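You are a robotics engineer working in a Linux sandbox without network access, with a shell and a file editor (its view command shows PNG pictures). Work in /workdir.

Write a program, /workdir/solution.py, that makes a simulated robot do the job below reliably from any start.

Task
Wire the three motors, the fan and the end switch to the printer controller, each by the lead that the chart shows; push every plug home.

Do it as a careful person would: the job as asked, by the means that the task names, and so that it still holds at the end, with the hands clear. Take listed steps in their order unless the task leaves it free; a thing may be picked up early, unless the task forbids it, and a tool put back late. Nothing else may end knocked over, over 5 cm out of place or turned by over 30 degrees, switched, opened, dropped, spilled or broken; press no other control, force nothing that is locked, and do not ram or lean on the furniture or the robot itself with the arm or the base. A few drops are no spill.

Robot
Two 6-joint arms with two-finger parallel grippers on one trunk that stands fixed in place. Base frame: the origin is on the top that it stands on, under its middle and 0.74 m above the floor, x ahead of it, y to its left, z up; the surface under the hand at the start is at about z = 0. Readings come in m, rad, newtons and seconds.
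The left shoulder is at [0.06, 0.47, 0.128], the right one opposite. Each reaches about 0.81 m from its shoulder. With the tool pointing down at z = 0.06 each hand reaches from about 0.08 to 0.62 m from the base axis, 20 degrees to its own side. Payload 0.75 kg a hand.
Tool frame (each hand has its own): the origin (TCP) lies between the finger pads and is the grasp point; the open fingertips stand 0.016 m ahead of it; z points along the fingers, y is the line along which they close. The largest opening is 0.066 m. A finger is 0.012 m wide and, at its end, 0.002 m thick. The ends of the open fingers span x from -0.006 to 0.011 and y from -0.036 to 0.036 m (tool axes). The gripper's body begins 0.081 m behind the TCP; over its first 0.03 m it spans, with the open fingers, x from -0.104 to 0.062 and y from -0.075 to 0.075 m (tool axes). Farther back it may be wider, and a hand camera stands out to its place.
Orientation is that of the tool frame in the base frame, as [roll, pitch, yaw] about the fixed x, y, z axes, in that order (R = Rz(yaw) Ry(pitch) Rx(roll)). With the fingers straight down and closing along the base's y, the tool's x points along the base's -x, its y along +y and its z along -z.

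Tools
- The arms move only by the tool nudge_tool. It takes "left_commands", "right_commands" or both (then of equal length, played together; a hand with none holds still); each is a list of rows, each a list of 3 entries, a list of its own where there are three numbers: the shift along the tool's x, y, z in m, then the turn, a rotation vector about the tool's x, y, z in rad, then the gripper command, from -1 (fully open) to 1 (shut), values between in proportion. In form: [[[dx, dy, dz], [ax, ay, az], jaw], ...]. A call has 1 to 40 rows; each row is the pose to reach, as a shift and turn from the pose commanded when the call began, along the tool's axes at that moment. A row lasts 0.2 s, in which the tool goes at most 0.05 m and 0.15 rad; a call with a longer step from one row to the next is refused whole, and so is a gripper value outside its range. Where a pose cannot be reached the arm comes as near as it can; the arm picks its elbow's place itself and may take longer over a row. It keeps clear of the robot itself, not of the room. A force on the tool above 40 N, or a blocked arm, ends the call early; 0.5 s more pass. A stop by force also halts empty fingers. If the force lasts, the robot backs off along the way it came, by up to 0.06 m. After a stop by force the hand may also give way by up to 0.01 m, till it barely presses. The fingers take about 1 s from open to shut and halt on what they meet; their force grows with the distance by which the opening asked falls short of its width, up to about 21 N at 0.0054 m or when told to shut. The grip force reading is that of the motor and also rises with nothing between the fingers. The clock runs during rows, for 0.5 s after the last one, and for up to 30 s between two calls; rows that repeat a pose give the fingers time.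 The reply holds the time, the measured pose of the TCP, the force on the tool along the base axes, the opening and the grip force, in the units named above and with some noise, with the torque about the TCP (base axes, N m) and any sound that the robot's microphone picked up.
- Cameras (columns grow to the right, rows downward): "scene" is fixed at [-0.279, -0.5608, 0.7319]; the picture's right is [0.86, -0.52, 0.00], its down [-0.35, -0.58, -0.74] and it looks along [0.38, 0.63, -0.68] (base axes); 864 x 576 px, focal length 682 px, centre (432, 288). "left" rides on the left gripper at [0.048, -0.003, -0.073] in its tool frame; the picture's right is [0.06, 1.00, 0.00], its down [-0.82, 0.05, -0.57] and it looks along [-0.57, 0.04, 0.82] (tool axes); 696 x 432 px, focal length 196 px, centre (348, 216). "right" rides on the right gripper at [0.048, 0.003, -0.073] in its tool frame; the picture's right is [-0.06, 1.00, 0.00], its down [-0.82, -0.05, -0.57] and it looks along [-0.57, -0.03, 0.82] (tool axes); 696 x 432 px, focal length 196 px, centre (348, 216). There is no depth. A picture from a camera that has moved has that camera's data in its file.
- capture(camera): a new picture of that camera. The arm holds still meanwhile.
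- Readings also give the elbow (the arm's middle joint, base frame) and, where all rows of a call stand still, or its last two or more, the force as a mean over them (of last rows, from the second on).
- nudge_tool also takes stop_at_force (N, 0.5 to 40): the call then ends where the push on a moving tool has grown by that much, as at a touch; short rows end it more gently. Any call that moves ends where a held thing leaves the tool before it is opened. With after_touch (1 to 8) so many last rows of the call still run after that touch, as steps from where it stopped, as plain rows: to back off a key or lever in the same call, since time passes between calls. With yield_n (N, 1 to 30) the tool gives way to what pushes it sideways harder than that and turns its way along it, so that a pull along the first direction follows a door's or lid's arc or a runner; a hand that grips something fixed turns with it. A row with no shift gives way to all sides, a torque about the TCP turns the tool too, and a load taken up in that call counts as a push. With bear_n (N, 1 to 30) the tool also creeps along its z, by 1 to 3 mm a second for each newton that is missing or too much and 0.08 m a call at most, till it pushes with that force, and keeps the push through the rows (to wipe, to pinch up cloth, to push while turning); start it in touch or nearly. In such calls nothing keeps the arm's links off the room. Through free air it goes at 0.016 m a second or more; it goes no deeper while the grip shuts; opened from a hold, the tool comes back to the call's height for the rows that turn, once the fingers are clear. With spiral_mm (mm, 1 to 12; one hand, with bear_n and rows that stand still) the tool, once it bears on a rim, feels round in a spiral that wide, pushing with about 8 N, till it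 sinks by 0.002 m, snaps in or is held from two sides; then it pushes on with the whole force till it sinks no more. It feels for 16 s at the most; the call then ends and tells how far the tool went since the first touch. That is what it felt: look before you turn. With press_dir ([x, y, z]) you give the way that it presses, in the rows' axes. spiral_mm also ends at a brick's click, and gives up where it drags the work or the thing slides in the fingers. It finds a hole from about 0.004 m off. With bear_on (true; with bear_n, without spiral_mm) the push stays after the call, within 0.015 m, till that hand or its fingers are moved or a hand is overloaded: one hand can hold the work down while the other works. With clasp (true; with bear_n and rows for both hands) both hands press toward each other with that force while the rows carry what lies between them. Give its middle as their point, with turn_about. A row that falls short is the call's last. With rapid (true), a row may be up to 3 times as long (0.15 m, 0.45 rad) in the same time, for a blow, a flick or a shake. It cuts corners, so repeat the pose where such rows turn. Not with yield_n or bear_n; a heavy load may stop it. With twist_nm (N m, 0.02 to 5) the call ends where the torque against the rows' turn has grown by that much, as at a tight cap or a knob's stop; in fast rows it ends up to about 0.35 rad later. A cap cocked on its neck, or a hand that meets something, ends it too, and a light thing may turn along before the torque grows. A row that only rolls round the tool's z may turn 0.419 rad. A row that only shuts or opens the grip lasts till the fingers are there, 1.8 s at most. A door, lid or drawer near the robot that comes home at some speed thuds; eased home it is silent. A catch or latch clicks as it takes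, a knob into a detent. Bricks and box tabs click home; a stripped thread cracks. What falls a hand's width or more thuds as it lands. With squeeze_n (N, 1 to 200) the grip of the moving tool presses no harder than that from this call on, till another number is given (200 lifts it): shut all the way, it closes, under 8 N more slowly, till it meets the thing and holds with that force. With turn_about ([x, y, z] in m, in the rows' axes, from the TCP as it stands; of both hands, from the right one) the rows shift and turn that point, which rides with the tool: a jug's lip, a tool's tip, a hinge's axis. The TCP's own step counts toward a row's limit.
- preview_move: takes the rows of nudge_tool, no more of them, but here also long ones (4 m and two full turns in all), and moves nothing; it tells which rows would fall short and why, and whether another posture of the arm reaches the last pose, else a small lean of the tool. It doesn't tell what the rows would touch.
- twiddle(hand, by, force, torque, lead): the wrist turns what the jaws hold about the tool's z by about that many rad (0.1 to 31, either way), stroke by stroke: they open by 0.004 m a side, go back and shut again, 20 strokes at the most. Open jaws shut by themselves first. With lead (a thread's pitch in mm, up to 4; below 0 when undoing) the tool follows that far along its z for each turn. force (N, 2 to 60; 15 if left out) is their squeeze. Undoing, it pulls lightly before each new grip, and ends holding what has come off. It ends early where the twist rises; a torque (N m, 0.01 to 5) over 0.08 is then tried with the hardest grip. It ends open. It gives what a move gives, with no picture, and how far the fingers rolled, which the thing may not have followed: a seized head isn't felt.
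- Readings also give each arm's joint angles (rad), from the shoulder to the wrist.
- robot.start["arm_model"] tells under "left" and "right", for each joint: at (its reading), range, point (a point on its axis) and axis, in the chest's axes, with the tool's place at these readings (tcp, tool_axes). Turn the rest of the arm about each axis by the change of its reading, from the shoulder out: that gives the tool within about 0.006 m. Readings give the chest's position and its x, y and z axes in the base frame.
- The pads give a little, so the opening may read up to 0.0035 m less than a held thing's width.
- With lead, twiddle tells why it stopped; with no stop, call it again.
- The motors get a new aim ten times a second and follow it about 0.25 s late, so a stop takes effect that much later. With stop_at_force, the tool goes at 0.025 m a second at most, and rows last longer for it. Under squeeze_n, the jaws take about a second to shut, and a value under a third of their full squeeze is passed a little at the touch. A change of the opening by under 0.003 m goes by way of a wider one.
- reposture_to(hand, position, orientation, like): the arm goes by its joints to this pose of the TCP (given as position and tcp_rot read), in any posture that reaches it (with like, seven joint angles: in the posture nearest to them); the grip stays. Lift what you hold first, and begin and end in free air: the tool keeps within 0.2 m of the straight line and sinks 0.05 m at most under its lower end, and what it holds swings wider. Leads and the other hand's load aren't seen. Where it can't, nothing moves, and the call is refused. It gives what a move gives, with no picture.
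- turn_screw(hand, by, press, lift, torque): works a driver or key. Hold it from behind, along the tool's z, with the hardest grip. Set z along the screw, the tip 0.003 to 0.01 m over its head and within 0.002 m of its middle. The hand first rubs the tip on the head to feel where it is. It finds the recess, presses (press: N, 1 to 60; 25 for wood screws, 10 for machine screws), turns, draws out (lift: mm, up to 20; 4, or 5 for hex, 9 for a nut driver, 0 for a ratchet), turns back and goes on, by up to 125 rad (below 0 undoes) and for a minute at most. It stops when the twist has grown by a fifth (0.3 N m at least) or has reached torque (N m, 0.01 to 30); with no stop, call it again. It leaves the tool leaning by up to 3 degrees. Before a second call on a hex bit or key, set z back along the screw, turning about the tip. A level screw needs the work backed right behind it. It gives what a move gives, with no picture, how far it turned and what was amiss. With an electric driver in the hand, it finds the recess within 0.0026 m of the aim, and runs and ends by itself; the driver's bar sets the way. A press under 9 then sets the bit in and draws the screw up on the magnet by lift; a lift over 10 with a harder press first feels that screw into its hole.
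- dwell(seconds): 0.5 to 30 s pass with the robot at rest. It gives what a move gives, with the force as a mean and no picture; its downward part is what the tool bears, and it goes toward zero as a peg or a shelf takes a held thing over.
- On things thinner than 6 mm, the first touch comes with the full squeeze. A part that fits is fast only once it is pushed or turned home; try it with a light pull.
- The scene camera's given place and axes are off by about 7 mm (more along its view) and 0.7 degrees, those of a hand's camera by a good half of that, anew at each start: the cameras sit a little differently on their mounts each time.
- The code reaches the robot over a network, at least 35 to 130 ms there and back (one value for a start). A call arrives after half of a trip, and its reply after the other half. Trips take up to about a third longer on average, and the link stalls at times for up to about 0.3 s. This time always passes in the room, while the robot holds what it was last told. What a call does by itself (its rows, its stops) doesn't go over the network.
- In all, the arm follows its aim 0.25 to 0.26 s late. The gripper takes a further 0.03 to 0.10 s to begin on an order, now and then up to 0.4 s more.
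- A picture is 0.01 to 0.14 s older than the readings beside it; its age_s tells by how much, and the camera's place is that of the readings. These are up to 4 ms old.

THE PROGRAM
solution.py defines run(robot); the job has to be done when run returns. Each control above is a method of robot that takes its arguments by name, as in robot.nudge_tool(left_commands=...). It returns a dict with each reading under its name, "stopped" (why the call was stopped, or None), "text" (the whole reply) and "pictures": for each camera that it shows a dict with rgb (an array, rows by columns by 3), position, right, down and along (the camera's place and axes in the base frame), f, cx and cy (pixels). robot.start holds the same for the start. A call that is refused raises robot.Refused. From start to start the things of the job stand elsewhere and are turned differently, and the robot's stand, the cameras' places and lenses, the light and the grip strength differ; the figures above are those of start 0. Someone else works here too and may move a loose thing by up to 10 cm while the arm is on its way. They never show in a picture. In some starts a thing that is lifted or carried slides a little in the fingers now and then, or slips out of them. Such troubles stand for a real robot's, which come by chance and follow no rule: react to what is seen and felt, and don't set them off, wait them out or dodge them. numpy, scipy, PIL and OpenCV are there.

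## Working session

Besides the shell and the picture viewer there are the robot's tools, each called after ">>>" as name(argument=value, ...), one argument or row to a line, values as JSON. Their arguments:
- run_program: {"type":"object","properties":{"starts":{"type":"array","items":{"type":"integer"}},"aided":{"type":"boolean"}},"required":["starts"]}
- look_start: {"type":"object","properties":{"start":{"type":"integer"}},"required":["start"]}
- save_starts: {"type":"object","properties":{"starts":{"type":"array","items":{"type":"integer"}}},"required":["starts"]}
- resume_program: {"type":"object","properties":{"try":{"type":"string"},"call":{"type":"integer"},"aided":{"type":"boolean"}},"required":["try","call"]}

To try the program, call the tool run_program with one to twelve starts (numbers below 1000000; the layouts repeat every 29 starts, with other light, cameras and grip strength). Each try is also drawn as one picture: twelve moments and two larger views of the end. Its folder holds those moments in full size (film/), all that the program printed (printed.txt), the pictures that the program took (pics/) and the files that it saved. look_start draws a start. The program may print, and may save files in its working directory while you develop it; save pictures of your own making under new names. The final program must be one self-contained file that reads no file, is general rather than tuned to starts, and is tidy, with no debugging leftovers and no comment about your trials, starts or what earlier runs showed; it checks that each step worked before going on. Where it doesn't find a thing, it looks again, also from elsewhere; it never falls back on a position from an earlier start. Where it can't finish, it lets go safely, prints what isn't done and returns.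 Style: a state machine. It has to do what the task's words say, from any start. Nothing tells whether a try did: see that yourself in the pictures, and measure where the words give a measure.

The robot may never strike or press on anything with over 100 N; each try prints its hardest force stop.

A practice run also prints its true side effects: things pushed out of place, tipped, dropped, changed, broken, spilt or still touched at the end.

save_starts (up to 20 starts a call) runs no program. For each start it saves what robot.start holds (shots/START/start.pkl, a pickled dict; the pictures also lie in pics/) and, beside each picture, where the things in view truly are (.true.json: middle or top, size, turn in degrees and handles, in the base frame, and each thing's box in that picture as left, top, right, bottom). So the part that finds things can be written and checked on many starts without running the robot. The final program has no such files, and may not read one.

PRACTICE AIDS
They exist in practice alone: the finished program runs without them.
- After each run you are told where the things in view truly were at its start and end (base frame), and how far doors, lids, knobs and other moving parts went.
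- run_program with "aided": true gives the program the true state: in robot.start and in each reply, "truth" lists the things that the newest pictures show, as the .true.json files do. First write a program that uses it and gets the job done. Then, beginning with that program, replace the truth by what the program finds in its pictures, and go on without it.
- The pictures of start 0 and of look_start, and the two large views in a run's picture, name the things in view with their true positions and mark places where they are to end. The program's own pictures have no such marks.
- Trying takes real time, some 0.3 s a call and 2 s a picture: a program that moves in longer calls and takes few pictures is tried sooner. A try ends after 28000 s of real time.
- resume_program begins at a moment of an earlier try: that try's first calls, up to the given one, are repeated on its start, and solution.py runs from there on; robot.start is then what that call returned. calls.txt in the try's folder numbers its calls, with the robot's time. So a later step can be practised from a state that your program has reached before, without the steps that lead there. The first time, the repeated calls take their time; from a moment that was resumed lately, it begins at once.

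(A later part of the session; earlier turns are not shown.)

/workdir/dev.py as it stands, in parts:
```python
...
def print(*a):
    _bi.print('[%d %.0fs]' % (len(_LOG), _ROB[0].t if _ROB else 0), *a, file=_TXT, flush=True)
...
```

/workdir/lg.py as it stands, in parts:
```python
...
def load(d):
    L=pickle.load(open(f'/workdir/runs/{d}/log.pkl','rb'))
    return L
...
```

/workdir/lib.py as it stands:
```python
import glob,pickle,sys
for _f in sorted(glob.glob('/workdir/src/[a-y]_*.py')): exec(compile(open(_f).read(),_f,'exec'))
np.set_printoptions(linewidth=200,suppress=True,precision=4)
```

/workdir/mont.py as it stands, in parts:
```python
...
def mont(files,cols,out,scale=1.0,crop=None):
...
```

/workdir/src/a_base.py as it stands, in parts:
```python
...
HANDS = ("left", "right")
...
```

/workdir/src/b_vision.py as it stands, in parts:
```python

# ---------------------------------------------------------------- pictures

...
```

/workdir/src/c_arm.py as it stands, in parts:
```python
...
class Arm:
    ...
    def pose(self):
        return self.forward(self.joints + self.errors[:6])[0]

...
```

```bash
cd /workdir; for s in 0 1 6 9; do echo "=== $s"; grep -v " T [0-9]\| err " runs/009_start$s/notes.txt | cut -c1-150 | sed 's/  */ /g'; done | head -130; grep " T " runs/009_start0/notes.txt | head -30 | sed 's/  */ /g'
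```

```text
=== 0
[28 43s] plug 20 [0.2037 0.2807 0.0053] 15.970062222863774 0.8036669133671224
[33 48s] width 0.0152 [ 0.4 -2. 3.3]
[33 48s] held [ 1.8725 -1.4277 14.672 ] [ 0.1839 0.2459 -0.2256] 0.9607337797109813 -0.39741417975282645
[35 53s] at [-17.2461 0.2167 -1.0883]
[36 53s] held [ 1.9576 -1.4814 14.4924] [ 0.0913 0.385 -0.4183] 0.9259963011090505 -0.39448890327475605
[36 53s] socket [-0.2281 -0.1352 -0.0255 0.3639 -0.1351 0.088 ] 0.9733433126502892 -0.18347330887946342
[237 274s] held [ 2.09 -1.4419 14.3487] [-0.0062 -0.0214 -0.1845] 0.9428123783491585 -0.3952805607364919
[238 275s] push 4 [ 0.827 -1.568 -0.0338] [-3.4 -5.5 0.5]
[239 276s] push 7 [ 1.521 -1.0909 0.3079] [-5.9 -5.8 -5.4]
[240 278s] push 10 [ 3.2456 -0.7437 0.3135] [-10.1 -0.4 2.2]
[241 279s] << nudge_tool ['heard: snap']
[241 279s] push 13 [ 7.7435 -0.617 0.2312] [-11.7 -2.8 0.3]
[242 279s] [([0.158, 0.29, 0.006], 69.0, 90), ([0.276, 0.0, 0.03], 1.0, 90)] [ 0.2881 -0.0018 0.03 ]
[243 280s] relaxed [ 7.5352 -0.1657 0.1268] [ 2.2 -6.7 -1.5]
[246 284s] [([0.158, 0.29, 0.006], 69.0, 90), ([0.276, 0.0, 0.03], 0.0, 90)] [ 0.2881 -0.0018 0.03 ]
[250 291s] plug 20 [ 0.1329 -0.2427 0.0058] -20.254326219787096 0.804752015372881
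[255 297s] width 0.0149 [ 0.5 -0.7 1.7]
[255 297s] held [ 2.4161 -0.6537 13.1473] [ 0.1775 -0.0717 0.0781] 0.9999999608816039 -0.3486592263574788
[257 301s] at [-18.4005 0.3486 0.1173]
[258 301s] held [ 2.4359 -0.6811 13.1583] [ 0.1938 -0.612 -0.25 ] 0.9999999607308322 -0.34911875834029393
[258 301s] socket [ 0.0711 0.0523 0.1025 0.2083 -0.4741 -0.0917] 0.9999999715987706 -0.2066978843681505
[459 522s] held [ 2.6202 -0.6669 12.9204] [ 0.1246 -2.5931 -0.1142] 0.9989130168056798 -0.3459979505349307
[460 523s] push 4 [ 1.5136 0.9719 -0.2597] [-8.5 -3.8 -0.7]
[461 524s] push 7 [ 2.1552 0.1802 -0.107 ] [-9.4 -0.6 -0.3]
[462 526s] push 10 [ 3.4162 0.0837 -0.1089] [-10.7 -1. 1.2]
[463 527s] push 13 [ 5.2112 -0.6944 -0.2044] [-10.9 0.7 -1.5]
[464 528s] << nudge_tool ['heard: snap']
[464 528s] push 16 [ 7.3191 -0.7389 0.1326] [-14.3 -0.7 -4.4]
[465 528s] [([0.276, -0.265, 0.03], 1.0, 91), ([0.116, -0.349, 0.006], -60.0, 90)] [ 0.2863 -0.2666 0.0301]
[466 529s] relaxed [ 7.5206 -0.4394 0.0357] [ 1.9 1.3 -5. ]
[469 532s] [([0.276, -0.265, 0.03], -1.0, 91), ([0.116, -0.349, 0.006], -60.0, 90)] [ 0.2863 -0.2666 0.0301]
[470 534s] cpu 13.903735858000001
=== 1
[28 43s] plug 20 [0.2113 0.2848 0.0051] -26.811380468533716 0.8070353108055613
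[33 48s] width 0.0148 [ 0.5 -0.3 4.1]
[33 48s] held [ 3.6213 -1.5791 14.6338] [-0.3174 -0.0323 -0.9768] 0.9936314285557251 -0.24409986654536922
[35 52s] at [-18.8851 -1.0059 -0.8989]
[36 52s] held [ 3.5588 -1.5313 14.6275] [-0.26 1.0508 -1.0745] 0.9808186576010728 -0.24330152312865871
[36 52s] socket [-0.4188 -0.1469 0.0491 0.3258 -0.2346 0.0192] 0.9999999736786179 0.0033684034187606597
[232 263s] held [ 3.6735 -1.4514 14.593 ] [-0.0641 1.7414 -0.2861] 0.9310686997742931 -0.24299343638632073
[233 265s] push 4 [ 2.4347 -0.9763 -0.6207] [-3.1 -5.9 -0.7]
[234 266s] push 7 [ 2.8098 -0.6123 -0.5618] [-6.7 -2.9 -3.7]
[235 267s] push 10 [ 4.3647 0.0893 -0.4904] [ -7.8 -10.7 -1.2]
[236 268s] push 13 [ 7.1452 0.116 -0.4043] [-12.3 0.6 -7. ]
[237 270s] << nudge_tool ['heard: snap']
[237 270s] push 16 [ 8.5978 0.1584 -0.5734] [-19.9 5.6 -0.4]
[238 270s] [([0.246, 0.348, 0.006], 48.0, 90), ([0.277, 0.05, 0.03], 1.0, 90)] [0.2873 0.0487 0.03 ]
[239 271s] relaxed [ 8.5625 -0.0953 -0.6094] [ 0.2 3.7 -5.1]
[242 274s] [([0.246, 0.348, 0.006], 48.0, 90), ([0.277, 0.05, 0.03], 0.0, 90)] [0.2873 0.0487 0.03 ]
[246 280s] plug 20 [ 0.1832 -0.2044 0.006 ] -1.9316245828035021 0.8508141856054963
[251 285s] width 0.0149 [-0.2 1.4 5.4]
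[251 285s] held [ 2.0724 -0.4418 14.2216] [0.0633 0.0513 0.3488] 0.9999999616755022 -0.08299980805677927
[253 289s] at [-17.3656 0.7725 1.3499]
[254 289s] held [ 1.9807 -0.4278 14.248 ] [0.2367 0.5702 0.1564] 0.9999999618435664 -0.08354196527402459
[254 289s] socket [-0.1264 0.0282 -0.1795 -0.6811 -0.4866 0.0387] 0.9999999723869533 -0.07062028779895378
[350 392s] held [ 2.2602 -0.3765 14.3562] [0.4646 3.1397 0.1331] 0.9999999626154619 -0.08235307882295703
[351 394s] push 4 [3.5743 1.0651 0.2485] [-11.5 -7.2 4.5]
[352 395s] push 7 [ 5.0627 0.613 -0.0155] [-11.9 -2.5 3.3]
[353 396s] push 10 [ 7.8771 0.1143 -0.0774] [-11.6 -2.7 4. ]
[354 397s] << nudge_tool ['heard: snap']
[354 397s] push 13 [ 9.3734 -0.1283 -0.1888] [-17.7 -5.6 1.1]
[355 397s] [([0.276, -0.215, 0.031], 0.0, 88), ([0.182, -0.286, 0.006], -17.0, 90)] [ 0.2885 -0.2162 0.0298]
[356 398s] relaxed [ 9.3624 -0.2628 -0.0423] [-0.6 1.8 -1.4]
[359 401s] [([0.276, -0.215, 0.031], 0.0, 88), ([0.182, -0.286, 0.006], -17.0, 90)] [ 0.2885 -0.2162 0.0298]
[360 403s] cpu 12.023808943999999
=== 6
[28 43s] plug 20 [0.1776 0.3046 0.0053] 37.83987153278881 0.8449819304698096
[33 48s] width 0.0149 [-0.5 -0.1 5.3]
[33 48s] held [ 2.3271 -0.5273 13.2732] [0.428 0.1083 0.6123] 0.9999999610159235 -0.36120846239360416
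[35 53s] at [-18.4729 1.178 -2.7578]
[36 53s] held [ 2.5288 -0.604 12.9609] [0.4866 1.2197 0.4586] 0.9886493509474182 -0.3555006233776478
[36 53s] socket [-0.221 -0.0615 0.1967 0.3551 -0.0027 -0.0342] 0.9999999732191767 -0.14668109165828783
[237 267s] held [ 2.5054 -0.5868 13.0174] [0.5046 1.3361 0.2357] 0.9874958695390823 -0.3622735996227205
[238 268s] push 4 [ 1.4264 -0.6593 0.1477] [-5.5 0.5 2.4]
[239 270s] push 7 [ 1.559 -0.4315 -0.0285] [-8.1 0.7 5.8]
[240 271s] push 10 [ 3.7153 0.3062 -0.1566] [-11.5 4.9 1.7]
[241 272s] << nudge_tool ['heard: snap']
[241 272s] push 13 [7.4975 0.5115 0.0192] [-14.9 5.2 2.3]
[242 272s] [([0.134, 0.306, 0.006], 83.0, 90), ([0.277, 0.0, 0.03], 0.0, 91)] [0.2894 0.002 0.0302]
[243 273s] relaxed [7.4966 0.156 0.1218] [ 0.4 -0.5 -1.2]
[246 276s] [([0.134, 0.306, 0.006], 83.0, 90), ([0.277, 0.0, 0.03], 0.0, 91)] [0.2894 0.002 0.0302]
[250 283s] plug 20 [ 0.0925 -0.1826 0.0052] 10.103041770635423 0.8474647030037814
[255 288s] width 0.0147 [-0.3 2.6 3.2]
[255 288s] held [ 3.4333 -0.4085 12.6404] [ 0.1061 -0.0853 0.1711] 0.999999961525099 -0.6531853420093092
[257 293s] at [-19.0428 0.8738 -0.0484]
[258 293s] held [ 3.3181 -0.4418 12.8043] [0.1704 0.065 0.1938] 0.9999999615195321 -0.655333467582113
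[258 293s] socket [-0.2903 0.3198 -0.0736 -0.2144 -0.3004 -0.0604] 0.9999999717943037 -0.09844562175346241
[459 507s] held [ 3.3774 -0.4598 12.5384] [ 0.2003 -2.485 0.0278] 0.9999999608423803 -0.6511528290130202
[460 509s] push 4 [0.8478 0.4237 0.0293] [-8.6 -2.5 0.9]
[461 510s] push 7 [ 1.6702 0.3072 -0.0633] [-10. -1.9 -1.7]
[462 511s] push 10 [ 2.7628 0.1288 -0.1145] [-12.3 -0.9 -2. ]
[463 512s] push 13 [ 4.488 -0.2374 0.2514] [-13.4 -0.5 -2.1]
[464 513s] << nudge_tool ['heard: snap']
[464 513s] push 16 [ 6.519 -0.1307 0.0998] [-17.6 -0.4 -5.5]
[465 513s] [([0.276, -0.265, 0.029], 0.0, 94), ([0.168, -0.339, 0.006], -29.0, 90)] [ 0.293 -0.2626 0.0299]
[466 514s] relaxed [ 6.5411 -0.632 0.0997] [ 1.8 2.3 -4.3]
[469 517s] [([0.276, -0.265, 0.029], 0.0, 94), ([0.168, -0.339, 0.006], -29.0, 90)] [ 0.293 -0.2626 0.0299]
[470 519s] cpu 13.448562084999999
=== 9
[28 45s] plug 20 [0.2515 0.2421 0.0049] 6.482249003808541 0.7924531352505132
[33 50s] width 0.015 [-0.5 -3.3 4.9]
[33 50s] held [ 2.9255 -0.9998 13.4249] [ 0.1168 0.2158 -0.4924] 0.9627739377516003 -0.31658045710695537
[35 55s] at [-18.2027 -0.7771 -1.0711]
[36 55s] held [ 2.8313 -1.0087 13.3429] [ 0.1198 1.9999 -0.6722] 0.9999999629629643 -0.31516489009868154
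[36 55s] socket [-0.4607 0.2572 -0.0309 0.1473 -0.3428 0.0294] 0.9999999738177794 0.17688077921051995
[237 289s] held [ 4.0842 -1.016 14.3575] [ 0.0685 1.9033 -0.9941] 0.9918001785892883 -0.31961224139626504
[238 291s] push 4 [ 2.2435 -1.2147 -0.1128] [-6.7 6.6 2. ]
[239 292s] push 7 [ 2.7652 -1.1753 -0.1908] [-5.4 -9.7 2. ]
[240 293s] push 10 [ 4.7452 -0.4731 0.0888] [-13.1 8.3 1.9]
[241 295s] << nudge_tool ['heard: snap']
[241 295s] push 13 [ 8.4315 -0.4203 0.1489] [-13.4 3.3 -1.4]
[242 295s] [([0.23, 0.295, 0.006], 60.0, 90), ([0.276, 0.0, 0.029], 1.0, 94)] [ 0.2938 -0.0013 0.03 ]
[243 296s] relaxed [ 8.6974 -0.0682 0.0133] [-1.2 4.1 -2.4]
[246 299s] [([0.23, 0.295, 0.006], 60.0, 90), ([0.276, 0.0, 0.029], 0.0, 94)] [ 0.2938 -0.0013 0.03 ]
[250 306s] plug 20 [ 0.1279 -0.2591 0.006 ] 8.805781056729513 0.8384956322511575
[255 312s] width 0.0151 [0.1 2.4 4.3]
[255 312s] held [ 2.3649 -0.2178 13.9421] [-0.3452 0.2503 -0.4493] 0.9999999607509555 -0.19921876337016067
[257 316s] at [-19.3208 1.6219 0.0692]
[258 316s] held [ 2.2994 -0.2099 14.0184] [-0.273 0.1859 -0.5111] 0.9999999607416821 -0.201182393600947
[258 316s] socket [ 0.0166 -0.2013 0.2734 -0.1773 -0.3693 -0.1577] 0.9999999710093447 -0.032888988079623004
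[379 458s] held [ 2.406 -0.2581 14.2158] [-0.1447 1.3654 -0.8788] 0.9999999609955609 -0.20101407629500692
[380 460s] push 4 [ 2.8294 0.8146 -0.0467] [-8.7 -3. 2.3]
[381 461s] push 7 [ 3.5265 0.3434 -0.0956] [-6.5 3.4 1. ]
[382 462s] push 10 [4.0241 0.2463 0.0132] [-9.4 1.1 -1.7]
[383 464s] push 13 [ 4.8401 0.2669 -0.2061] [-14.8 -1.3 -4.1]
[384 465s] << nudge_tool ['heard: snap']
[384 465s] push 16 [ 8.7729 0.0769 -0.1077] [-13.6 -0.3 -3.1]
[385 465s] [([0.276, -0.265, 0.03], 0.0, 89), ([0.151, -0.363, 0.006], -44.0, 90)] [ 0.2957 -0.2668 0.0303]
[386 466s] relaxed [ 8.8944 -0.4947 -0.1078] [ 0.7 0.9 -3.3]
[41 58s] T 0 [ 0.4 -0.6] [-4.7 1.1 -2.2] [-1.4 0.3 -0.2] [-0. -1.9 -0.2] [ 0.7 -1.5 0.1] [-5.9 6.8 -1.3]
[46 64s] T 1 [-1.2 -1.3] [-3.3 -1.1 -1. ] [-1.3 -1.2 -0.4] [-0.5 -2.8 -0.3] [-0.3 -3.4 -0.4] [-6.6 9.2 1.3]
[51 69s] T 2 [0.8 1.1] [-3.7 2.1 -1.7] [-1.4 2.1 -0.6] [-0.2 0.9 0.4] [0.6 0.4 0.1] [-6.4 6.7 -1.3]
[56 75s] T 3 [0.3 0.6] [-4.9 0.8 0.5] [-2. -0.7 2. ] [ 0.3 -1. 1.3] [ 0.8 -1.3 1.2] [-7.3 6.9 0.2]
[61 80s] T 4 [0.1 1.1] [-2.2 2.3 0.7] [-1.3 -1.1 1.7] [ 0.1 -2.2 2.1] [ 0.3 -2.3 2.1] [-7.7 10. -0.6]
[66 86s] T 5 [ 0.8 -1.3] [-4.8 0.4 -1.4] [-1. 0.6 -0.9] [-0.1 -0.7 -0.9] [-0.1 -2.2 -0.7] [-6.4 7.9 0.7]
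[71 91s] T 6 [ 0.9 -1.2] [-2.6 0.7 -2.5] [-1.3 -0.8 0.1] [-0.5 -1.1 0.9] [ 0.3 -1.9 0.7] [-5.2 7.5 0.5]
[76 97s] T 7 [ 0.6 -0.8] [-3.8 -0. -0.1] [-1.4 0.9 -0.6] [ 0.2 -0. -0.3] [ 1. -0.5 -0.4] [-6.3 5.9 1.8]
[81 102s] T 8 [0.9 0.1] [-3.9 2.1 -2.8] [-1.5 0.4 -0.3] [-0.6 0.1 -0.3] [ 0.8 0.1 -0.3] [-5.8 6.4 -0.1]
[86 108s] T 9 [-0.5 -0.2] [-4.2 -1.1 1.3] [-1.5 -0. -0.5] [-0.6 -0.7 -0.5] [ 1.1 -1. -0.6] [-5.9 4.2 2.6]
[91 113s] T 10 [-1.2 -1. ] [-2.7 -1.4 -1.4] [-2.2 -1.9 -1. ] [-0.2 -2. -2.1] [ 0.2 -2. -2.3] [-6.7 6. 3.3]
[96 119s] T 11 [0.4 0.4] [-3.7 2.6 -0. ] [-0.7 -0.3 0.5] [-0.4 -0.9 0.8] [-0.5 -2. 0.5] [-6.1 9.2 -0.2]
[101 124s] T 12 [ 0.3 -0.3] [-4.1 0.6 -0.5] [-2.2 -0.7 -0. ] [-0.5 -0.8 -0.7] [ 0.4 -1.6 -0.6] [-5.8 3. 0.5]
[106 130s] T 13 [1.3 1.3] [-3.2 0.1 2.1] [-0.9 0.9 2. ] [-0.1 0.7 0.3] [0.8 0.3 0.1] [-3.8 1.1 2.3]
[111 135s] T 14 [0.5 0.4] [-3.2 1.3 1.5] [-1.8 -0.8 -0.1] [-0.8 -0.7 -0.2] [ 0.8 -0.9 -0.1] [-7. 9.2 0.2]
[116 141s] T 15 [ 0.5 -0.3] [-4.2 1.7 -1.6] [-1.3 0.5 -0.8] [-0.2 -1. -0.8] [ 0.9 -0.7 -0.7] [-8. 8.6 1.2]
[121 147s] T 16 [-0.9 0.6] [-3.3 1.2 -1.5] [-0.7 -0.7 1.3] [ 0.3 -1.7 0.3] [ 0.4 -2. 0. ] [-6.4 6.1 2.8]
[126 152s] T 17 [ 0.1 -0.5] [-3.4 0.2 -0.7] [-1. -0.5 0.1] [-0. -1.6 -0.1] [ 0.3 -1.9 -0.2] [-5. 2.5 3.9]
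[131 158s] T 18 [-0. 0.] [-2.8 0.6 -0.2] [-2.3 -0.8 0.8] [-0.1 -2.1 0.7] [ 0.3 -2.2 0.5] [-7.8 9.1 0.9]
[136 164s] T 19 [ 0. -0.] [-3.5 -0.3 1. ] [-1.8 0. 0.1] [-0.3 -0.6 0.4] [ 1. -0.9 0.5] [-4.9 3.1 1.9]
[141 169s] T 20 [ 0. -0.] [-5.2 1.5 -0.1] [-1.2 0.3 0.2] [-0.3 -0.7 0.3] [ 1.1 -1.6 0.3] [-6.5 6.1 0. ]
[146 175s] T 21 [ 0. -0.] [-3.7 -0.2 -0.4] [-1.3 -0.8 0.2] [ 0. -1.6 0.2] [ 1.1 -1.2 0.1] [-6.4 7.7 1.9]
[151 180s] T 22 [-0. 0.] [-2.9 1.6 -0.9] [-0.8 -0.3 -0. ] [-0.6 -1.4 -0.1] [ 0.2 -2. -0. ] [-8.5 9.6 1.7]
[156 186s] T 23 [-0. 0.] [-2.7 -0.2 0.6] [-1.6 0.8 -2.5] [-0.4 -2.3 -0.5] [-0.6 -4. -1.4] [-8.3 9.9 1.4]
[161 191s] T 24 [-0. 0.] [-4.2 1.5 -2.3] [-0.7 -5.8 5.7] [-0.6 -3.4 -2.8] [-0.5 -4.1 -5.6] [-7.3 6. 2.7]
[166 197s] T 25 [ 0. -0.] [-3.5 1.6 -0.7] [-1.3 -1.2 -0.7] [-0.5 -1.4 -0.7] [ 0.5 -2.1 -0.8] [-5.4 1.5 4.3]
[171 202s] T 26 [ 0. -0.] [-5.5 -1.2 -1.3] [-1.3 0.9 -0.5] [-0.3 -0.5 -0.7] [ 0.7 -1.6 -0.8] [-6.7 6.5 1.8]
[176 208s] T 27 [-0. -0.] [-3.2 0.9 -1.2] [-1.3 0.2 -0.9] [-0.3 -0.1 -0.6] [ 1.1 -1.4 -0.5] [-5.9 5. 1.9]
[181 213s] T 28 [-0. 0.] [-4.3 0.3 1.2] [-2.3 -0.3 0.4] [ 0. -1.7 0. ] [ 0.3 -2.2 -1. ] [-6.4 8. 1.2]
[186 219s] T 29 [-0. -0.] [-4.4 0.1 -2.3] [-0.7 -3.9 2.3] [-0.5 -2. 2.4] [ 0.9 -1.6 -0.7] [-6.6 7.9 1.5]
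```

```bash
cd /workdir; cat > an10.py <<'E'
from lib import *
im=np.full((1000,1800,3),255,np.uint8); E={0:[],1:[]}
for j,s in enumerate((0,1,6,9)):
    D=pickle.load(open(f'runs/009_start{s}/data.pkl','rb'))
    for k,h in enumerate(HANDS):
        x0,y0=225+450*j,250+500*k; sc=80
        cv2.rectangle(im,(x0-sc,y0-sc),(x0+sc,y0+sc),(200,200,200)); cv2.line(im,(x0-200,y0),(x0+200,y0),(220,220,220)); cv2.line(im,(x0,y0-200),(x0,y0+200),(220,220,220))
        for hh,t,r in D:
            if hh!=h: continue
            P=np.array([[x0+sc*p[1],y0-sc*p[2]] for p in r[2:]]).astype(np.int32); d=r[-1][0]
            c=(0,160,0) if d>2.4 else (0,0,255) if d<1.6 else (255,0,0)
            cv2.polylines(im,[P],False,(200,200,200)); cv2.circle(im,tuple(map(int,P[1])),3,c,-1); cv2.putText(im,f'{r[3][0]:.1f}/{d:.1f}',tuple(map(int,P[1]+3)),0,.35,c)
            E[t%2].append(np.r_[r[1][1:]-r[0],r[2][1:]-r[0],r[3][1:]-r[0],r[1][0]+4,r[2][0]+1])
cv2.imwrite('v/a.png',im)
for w in E: print(w,np.mean(E[w],0),np.std(E[w],0))
E
python3 an10.py
```

```text
0 [ 0.0816 -0.1272 -0.0707  0.0654 -0.2193 -0.0969 -0.0515 -0.3537] [0.8795 0.8289 0.7985 0.7945 1.0863 0.5764 0.7762 0.4624]
1 [-0.0674  0.1382  0.0079 -0.009  -0.2916 -0.1843  0.3769 -0.0555] [0.7306 0.802  0.8751 0.7316 0.9511 0.5359 0.6851 0.4456]
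```

View /workdir/v/a.png

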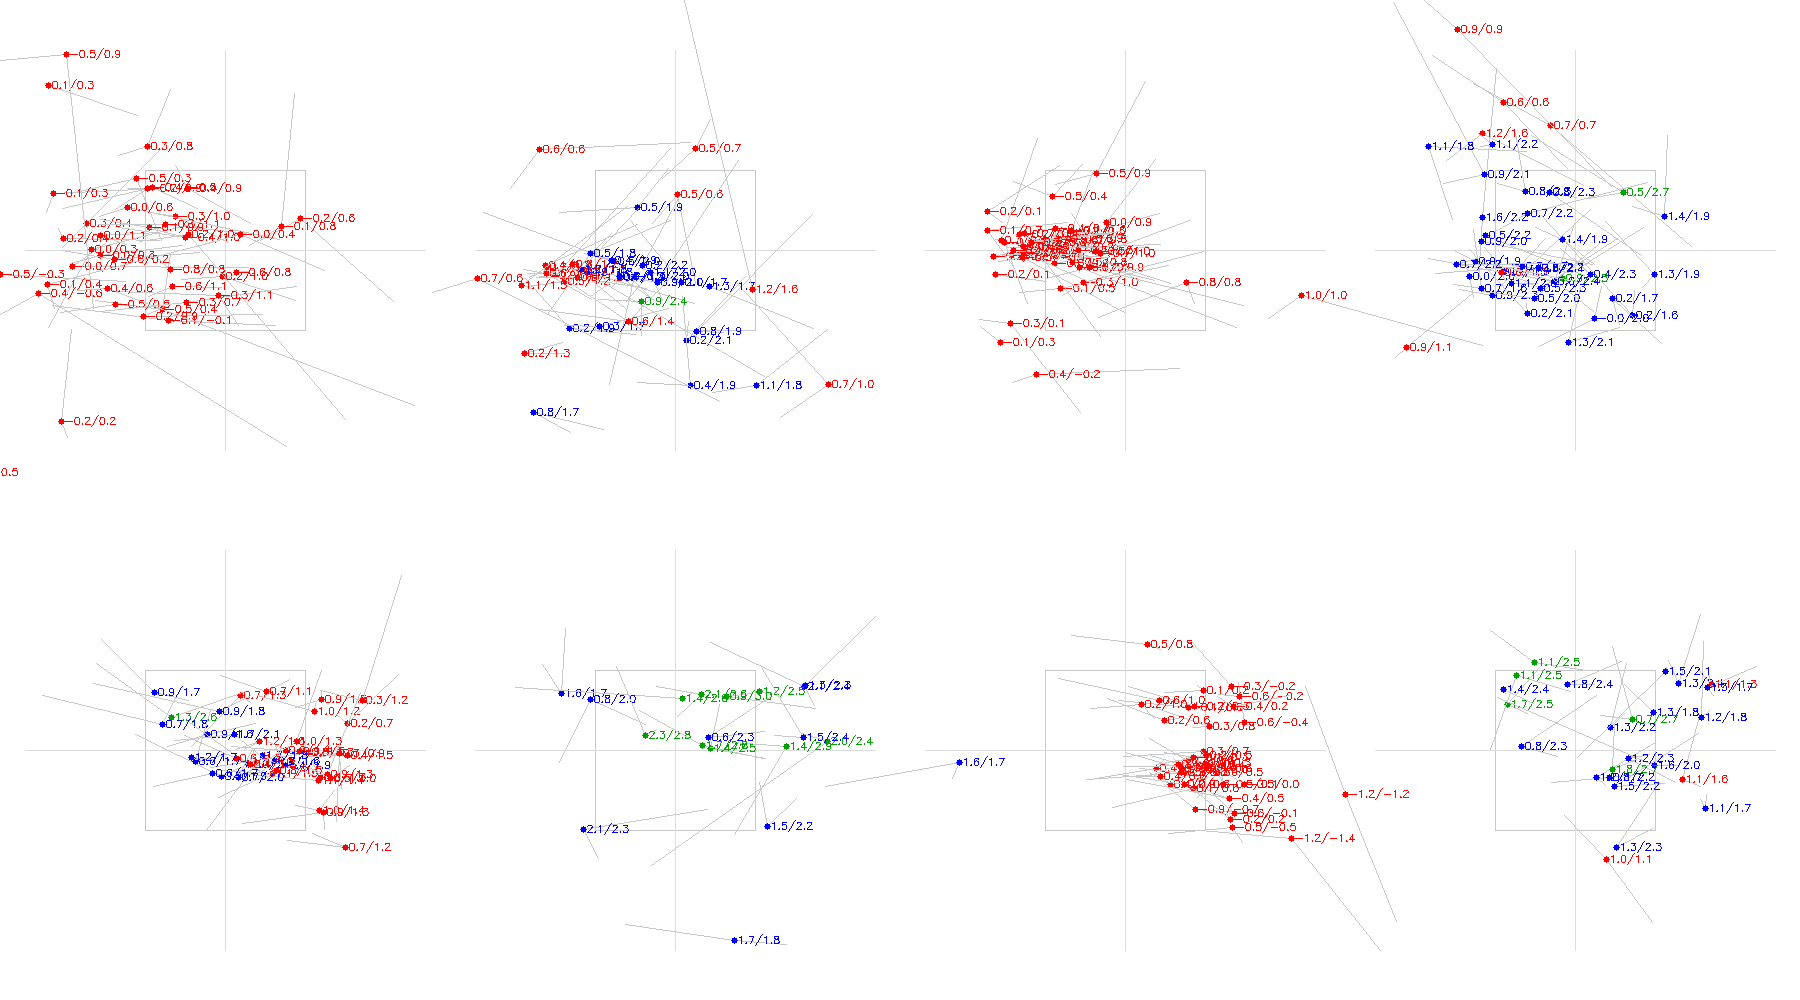

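View /workdir/runs/009_start0/film.png

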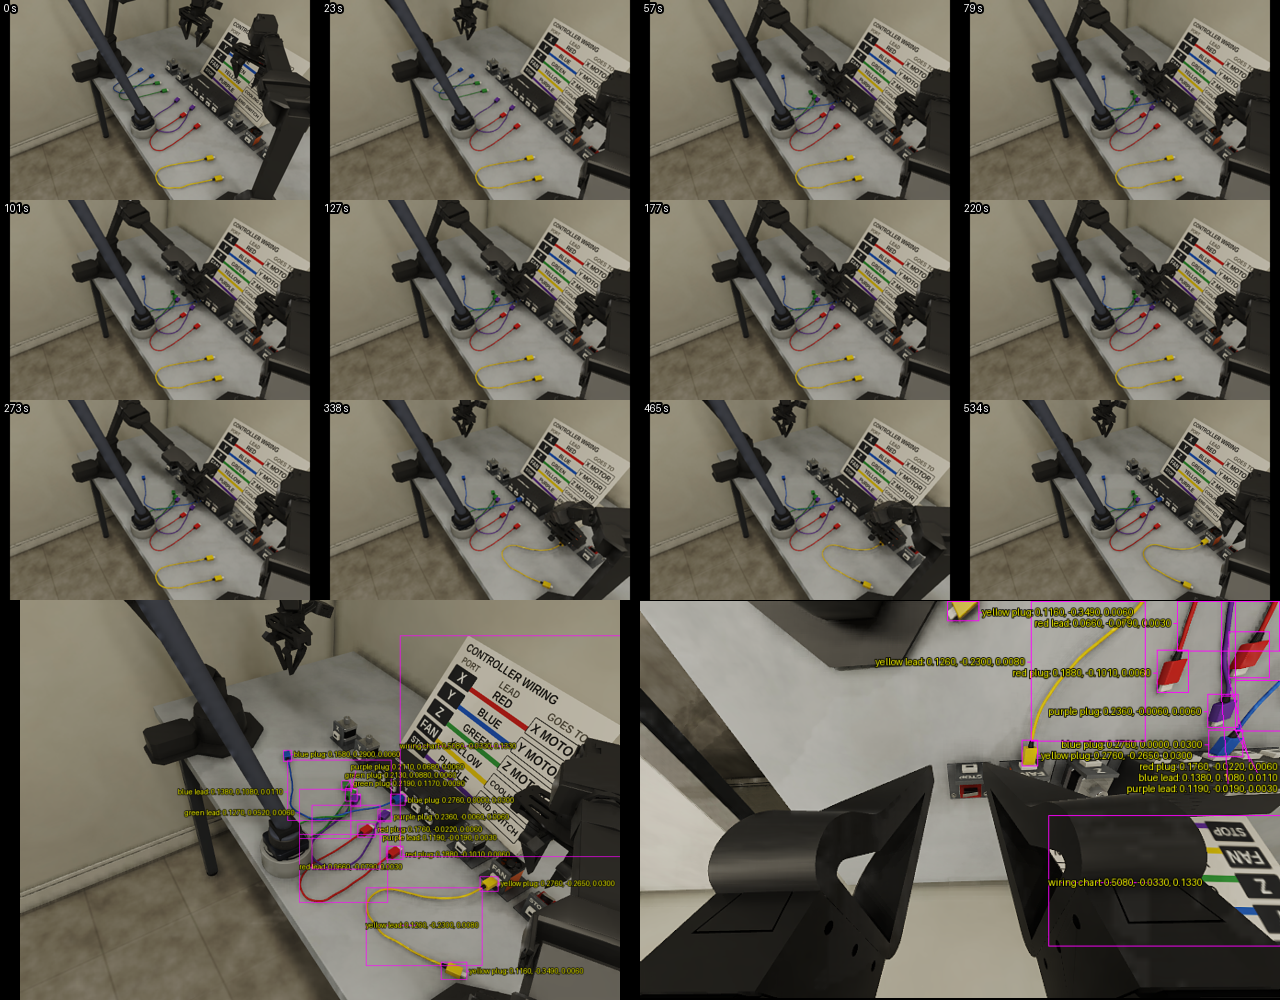

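```bash
cd /workdir; cat > top.py <<'E'
import cv2,numpy as np
def top(p,S=700,X=(-.12,.42),Y=(-.58,.62),z=.004,pose=None):
    xs=np.arange(X[1],X[0],-1/S); ys=np.arange(Y[1],Y[0],-1/S)
    P=np.stack(list(np.meshgrid(xs,ys,indexing='ij'))+[np.full((len(xs),len(ys)),z)],-1)
    R=np.array([p['right'],p['down'],p['along']]).T; o=np.array(p['position'])
    if pose is not None: R,o=pose.R,pose.p
    L=(P-o)@R; uv=(L[...,:2]/np.maximum(L[...,2:],1e-3)*p['f']+[p['cx']-.5,p['cy']-.5]).astype(np.float32)
    return cv2.remap(np.ascontiguousarray(p['rgb'][...,::-1]),uv,None,cv2.INTER_CUBIC)
E
python3 - <<'E'
import pickle; from top import *; from mont import mont
ims=[]
for s in range(20):
    st=pickle.load(open(f'shots/{s}/start.pkl','rb')); im=top(st['pictures']['scene'],S=420); im=(im*(170/np.percentile(im,85))).clip(0,255).astype(np.uint8); cv2.putText(im,str(s),(5,20),0,.7,(0,255,255),2); ims.append(im)
mont(ims,4,'v/a.png')
E
```

```text
(no output)
```

View /workdir/v/a.png

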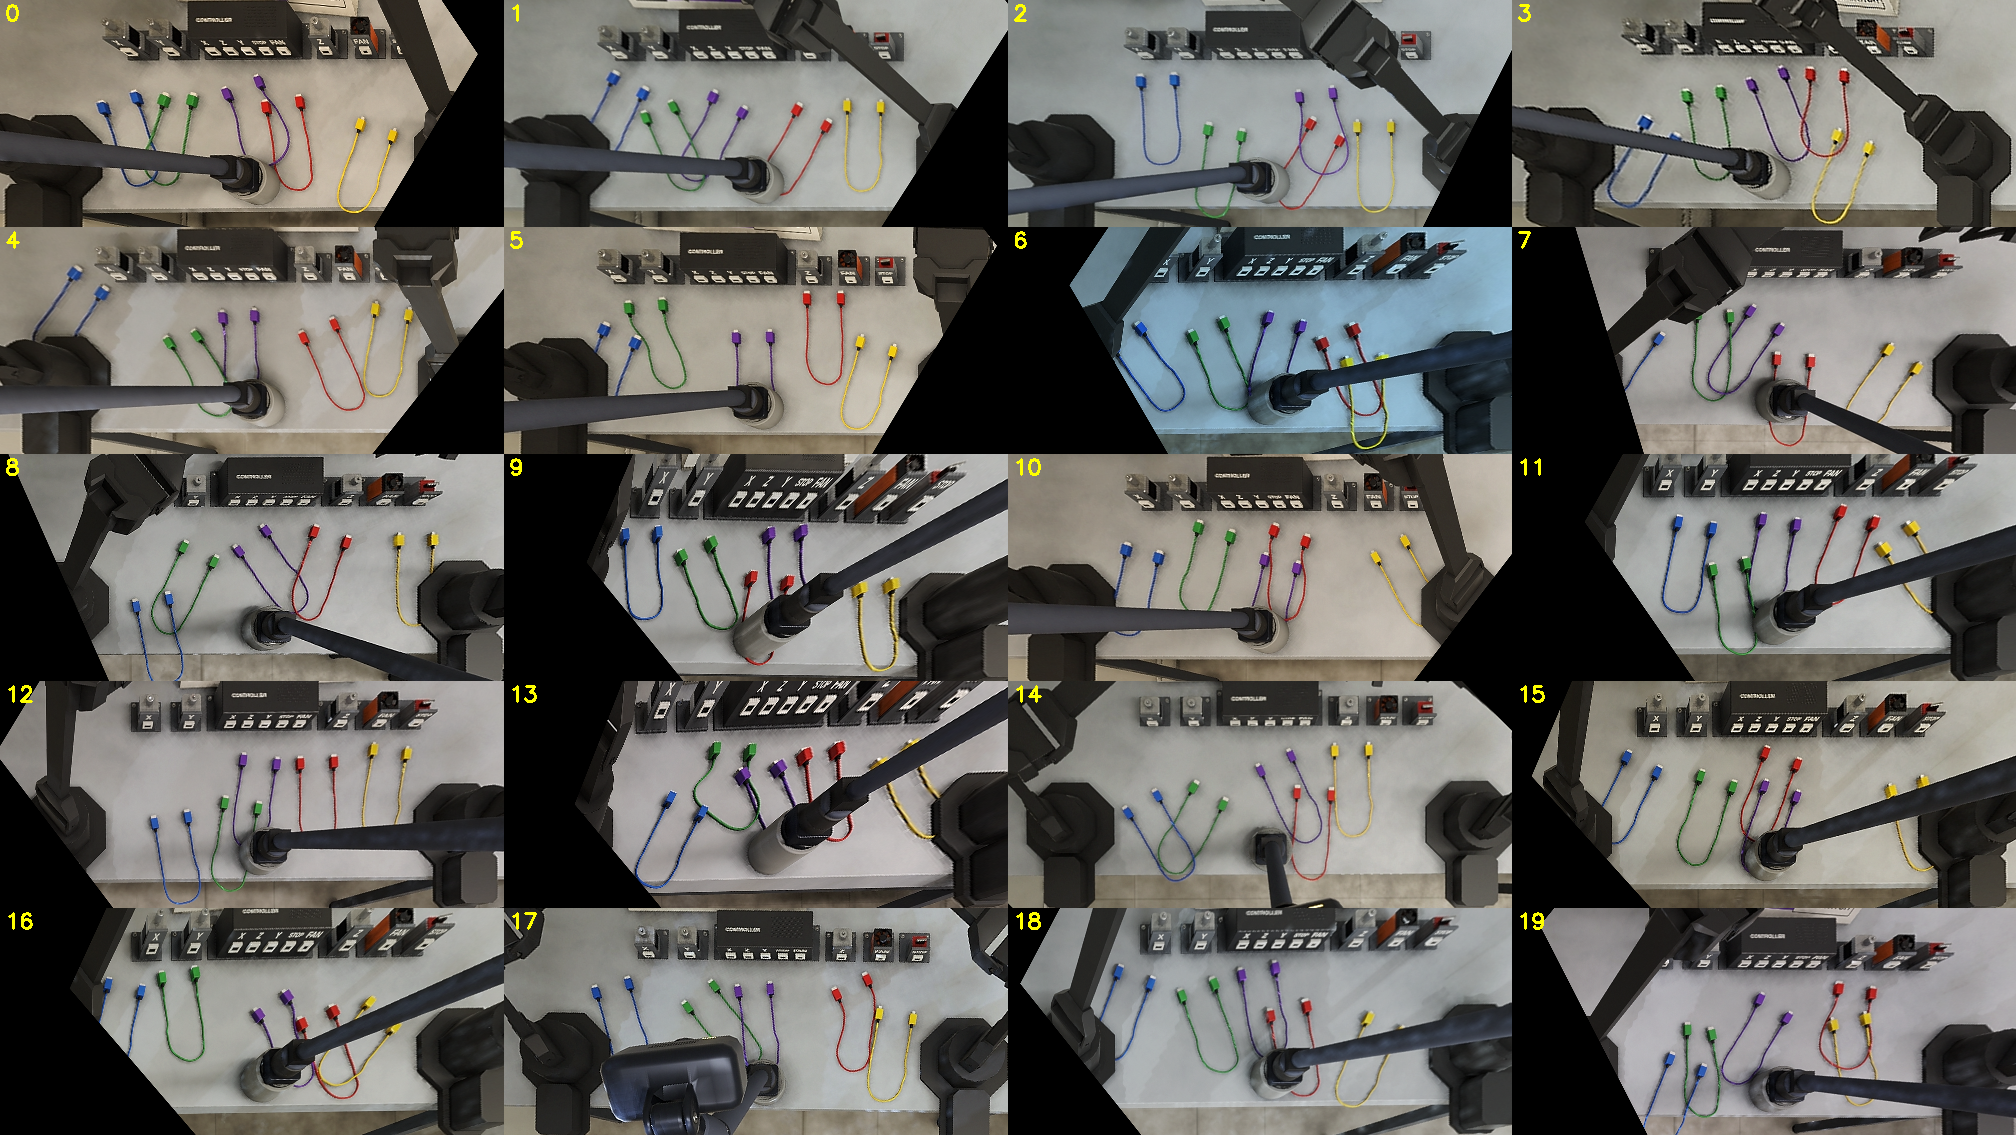

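```bash
cd /workdir; python3 - <<'E'
import pickle,json,glob; from top import *; from mont import mont
for s in range(20):
    T={}
    for f in glob.glob(f'shots/{s}/pics/*.true.json'):
        J=json.load(open(f)); J=J if isinstance(J,list) else J.get('things',J)
        for t in J:
            if 'chart' in t['name']: T=t
    print(s,{k:v for k,v in T.items() if k in('centre','middle','size','yaw','tilt','foot_top_z')})
ims=[]
for s in (0,1,2,3,4,5,7,8,10,12,14,17):
    st=pickle.load(open(f'shots/{s}/start.pkl','rb')); im=top(st['pictures']['scene'],S=300,X=(-.2,.8),Y=(-.8,.8),z=0); im=(im*(170/np.percentile(im,85))).clip(0,255).astype(np.uint8); cv2.putText(im,str(s),(5,20),0,.7,(0,255,255),2)
    for y in (.4,.5,.6): cv2.line(im,(int((.8-y)*300),0),(int((.8-y)*300),300),(0,0,255))
    for x in (.4,.6): cv2.line(im,(0,int((.8-x)*300)),(480,int((.8-x)*300)),(0,0,255))
    ims.append(im)
mont(ims,4,'v/a.png')
E
```

```text
0 {'centre': [0.508, -0.033, 0.133], 'size': [0.42, 0.193, 0.265], 'yaw': -96.0, 'tilt': 0, 'foot_top_z': [0.0, 0.265]}
1 {'centre': [0.512, 0.097, 0.133], 'size': [0.42, 0.193, 0.265], 'yaw': -92.0, 'tilt': 0, 'foot_top_z': [0.0, 0.265]}
2 {'centre': [0.524, -0.057, 0.133], 'size': [0.42, 0.193, 0.265], 'yaw': -89.0, 'tilt': 0, 'foot_top_z': [0.0, 0.265]}
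3 {'centre': [0.501, -0.097, 0.133], 'size': [0.42, 0.193, 0.265], 'yaw': -94.0, 'tilt': 0, 'foot_top_z': [0.0, 0.265]}
4 {}
5 {'centre': [0.509, 0.068, 0.133], 'size': [0.42, 0.193, 0.265], 'yaw': -94.0, 'tilt': 0, 'foot_top_z': [0.0, 0.265]}
6 {'centre': [0.517, -0.089, 0.133], 'size': [0.42, 0.193, 0.265], 'yaw': -87.0, 'tilt': 0, 'foot_top_z': [0.0, 0.265]}
7 {'centre': [0.525, 0.004, 0.133], 'size': [0.42, 0.193, 0.265], 'yaw': -89.0, 'tilt': 0, 'foot_top_z': [0.0, 0.265]}
8 {'centre': [0.527, -0.075, 0.133], 'size': [0.42, 0.193, 0.265], 'yaw': -90.0, 'tilt': 0, 'foot_top_z': [0.0, 0.265]}
9 {'centre': [0.52, -0.025, 0.133], 'size': [0.42, 0.193, 0.265], 'yaw': -87.0, 'tilt': 0, 'foot_top_z': [0.0, 0.265]}
10 {'centre': [0.511, -0.107, 0.133], 'size': [0.42, 0.193, 0.265], 'yaw': -88.0, 'tilt': 0, 'foot_top_z': [0.0, 0.265]}
11 {'centre': [0.507, 0.071, 0.133], 'size': [0.42, 0.193, 0.265], 'yaw': -86.0, 'tilt': 0, 'foot_top_z': [0.0, 0.265]}
12 {'centre': [0.498, -0.018, 0.133], 'size': [0.42, 0.193, 0.265], 'yaw': -88.0, 'tilt': 0, 'foot_top_z': [0.0, 0.265]}
13 {'centre': [0.516, 0.018, 0.133], 'size': [0.42, 0.193, 0.265], 'yaw': -86.0, 'tilt': 0, 'foot_top_z': [0.0, 0.265]}
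14 {'centre': [0.498, 0.056, 0.133], 'size': [0.42, 0.193, 0.265], 'yaw': -89.0, 'tilt': 0, 'foot_top_z': [0.0, 0.265]}
15 {'centre': [0.523, -0.018, 0.133], 'size': [0.42, 0.193, 0.265], 'yaw': -89.0, 'tilt': 0, 'foot_top_z': [0.0, 0.265]}
16 {'centre': [0.513, 0.001, 0.133], 'size': [0.42, 0.193, 0.265], 'yaw': -87.0, 'tilt': 0, 'foot_top_z': [0.0, 0.265]}
17 {'centre': [0.503, 0.118, 0.133], 'size': [0.42, 0.193, 0.265], 'yaw': -90.0, 'tilt': 0, 'foot_top_z': [0.0, 0.265]}
18 {'centre': [0.493, -0.033, 0.133], 'size': [0.42, 0.193, 0.265], 'yaw': -90.0, 'tilt': 0, 'foot_top_z': [0.0, 0.265]}
19 {'centre': [0.516, 0.012, 0.133], 'size': [0.42, 0.193, 0.265], 'yaw': -94.0, 'tilt': 0, 'foot_top_z': [0.0, 0.265]}
```

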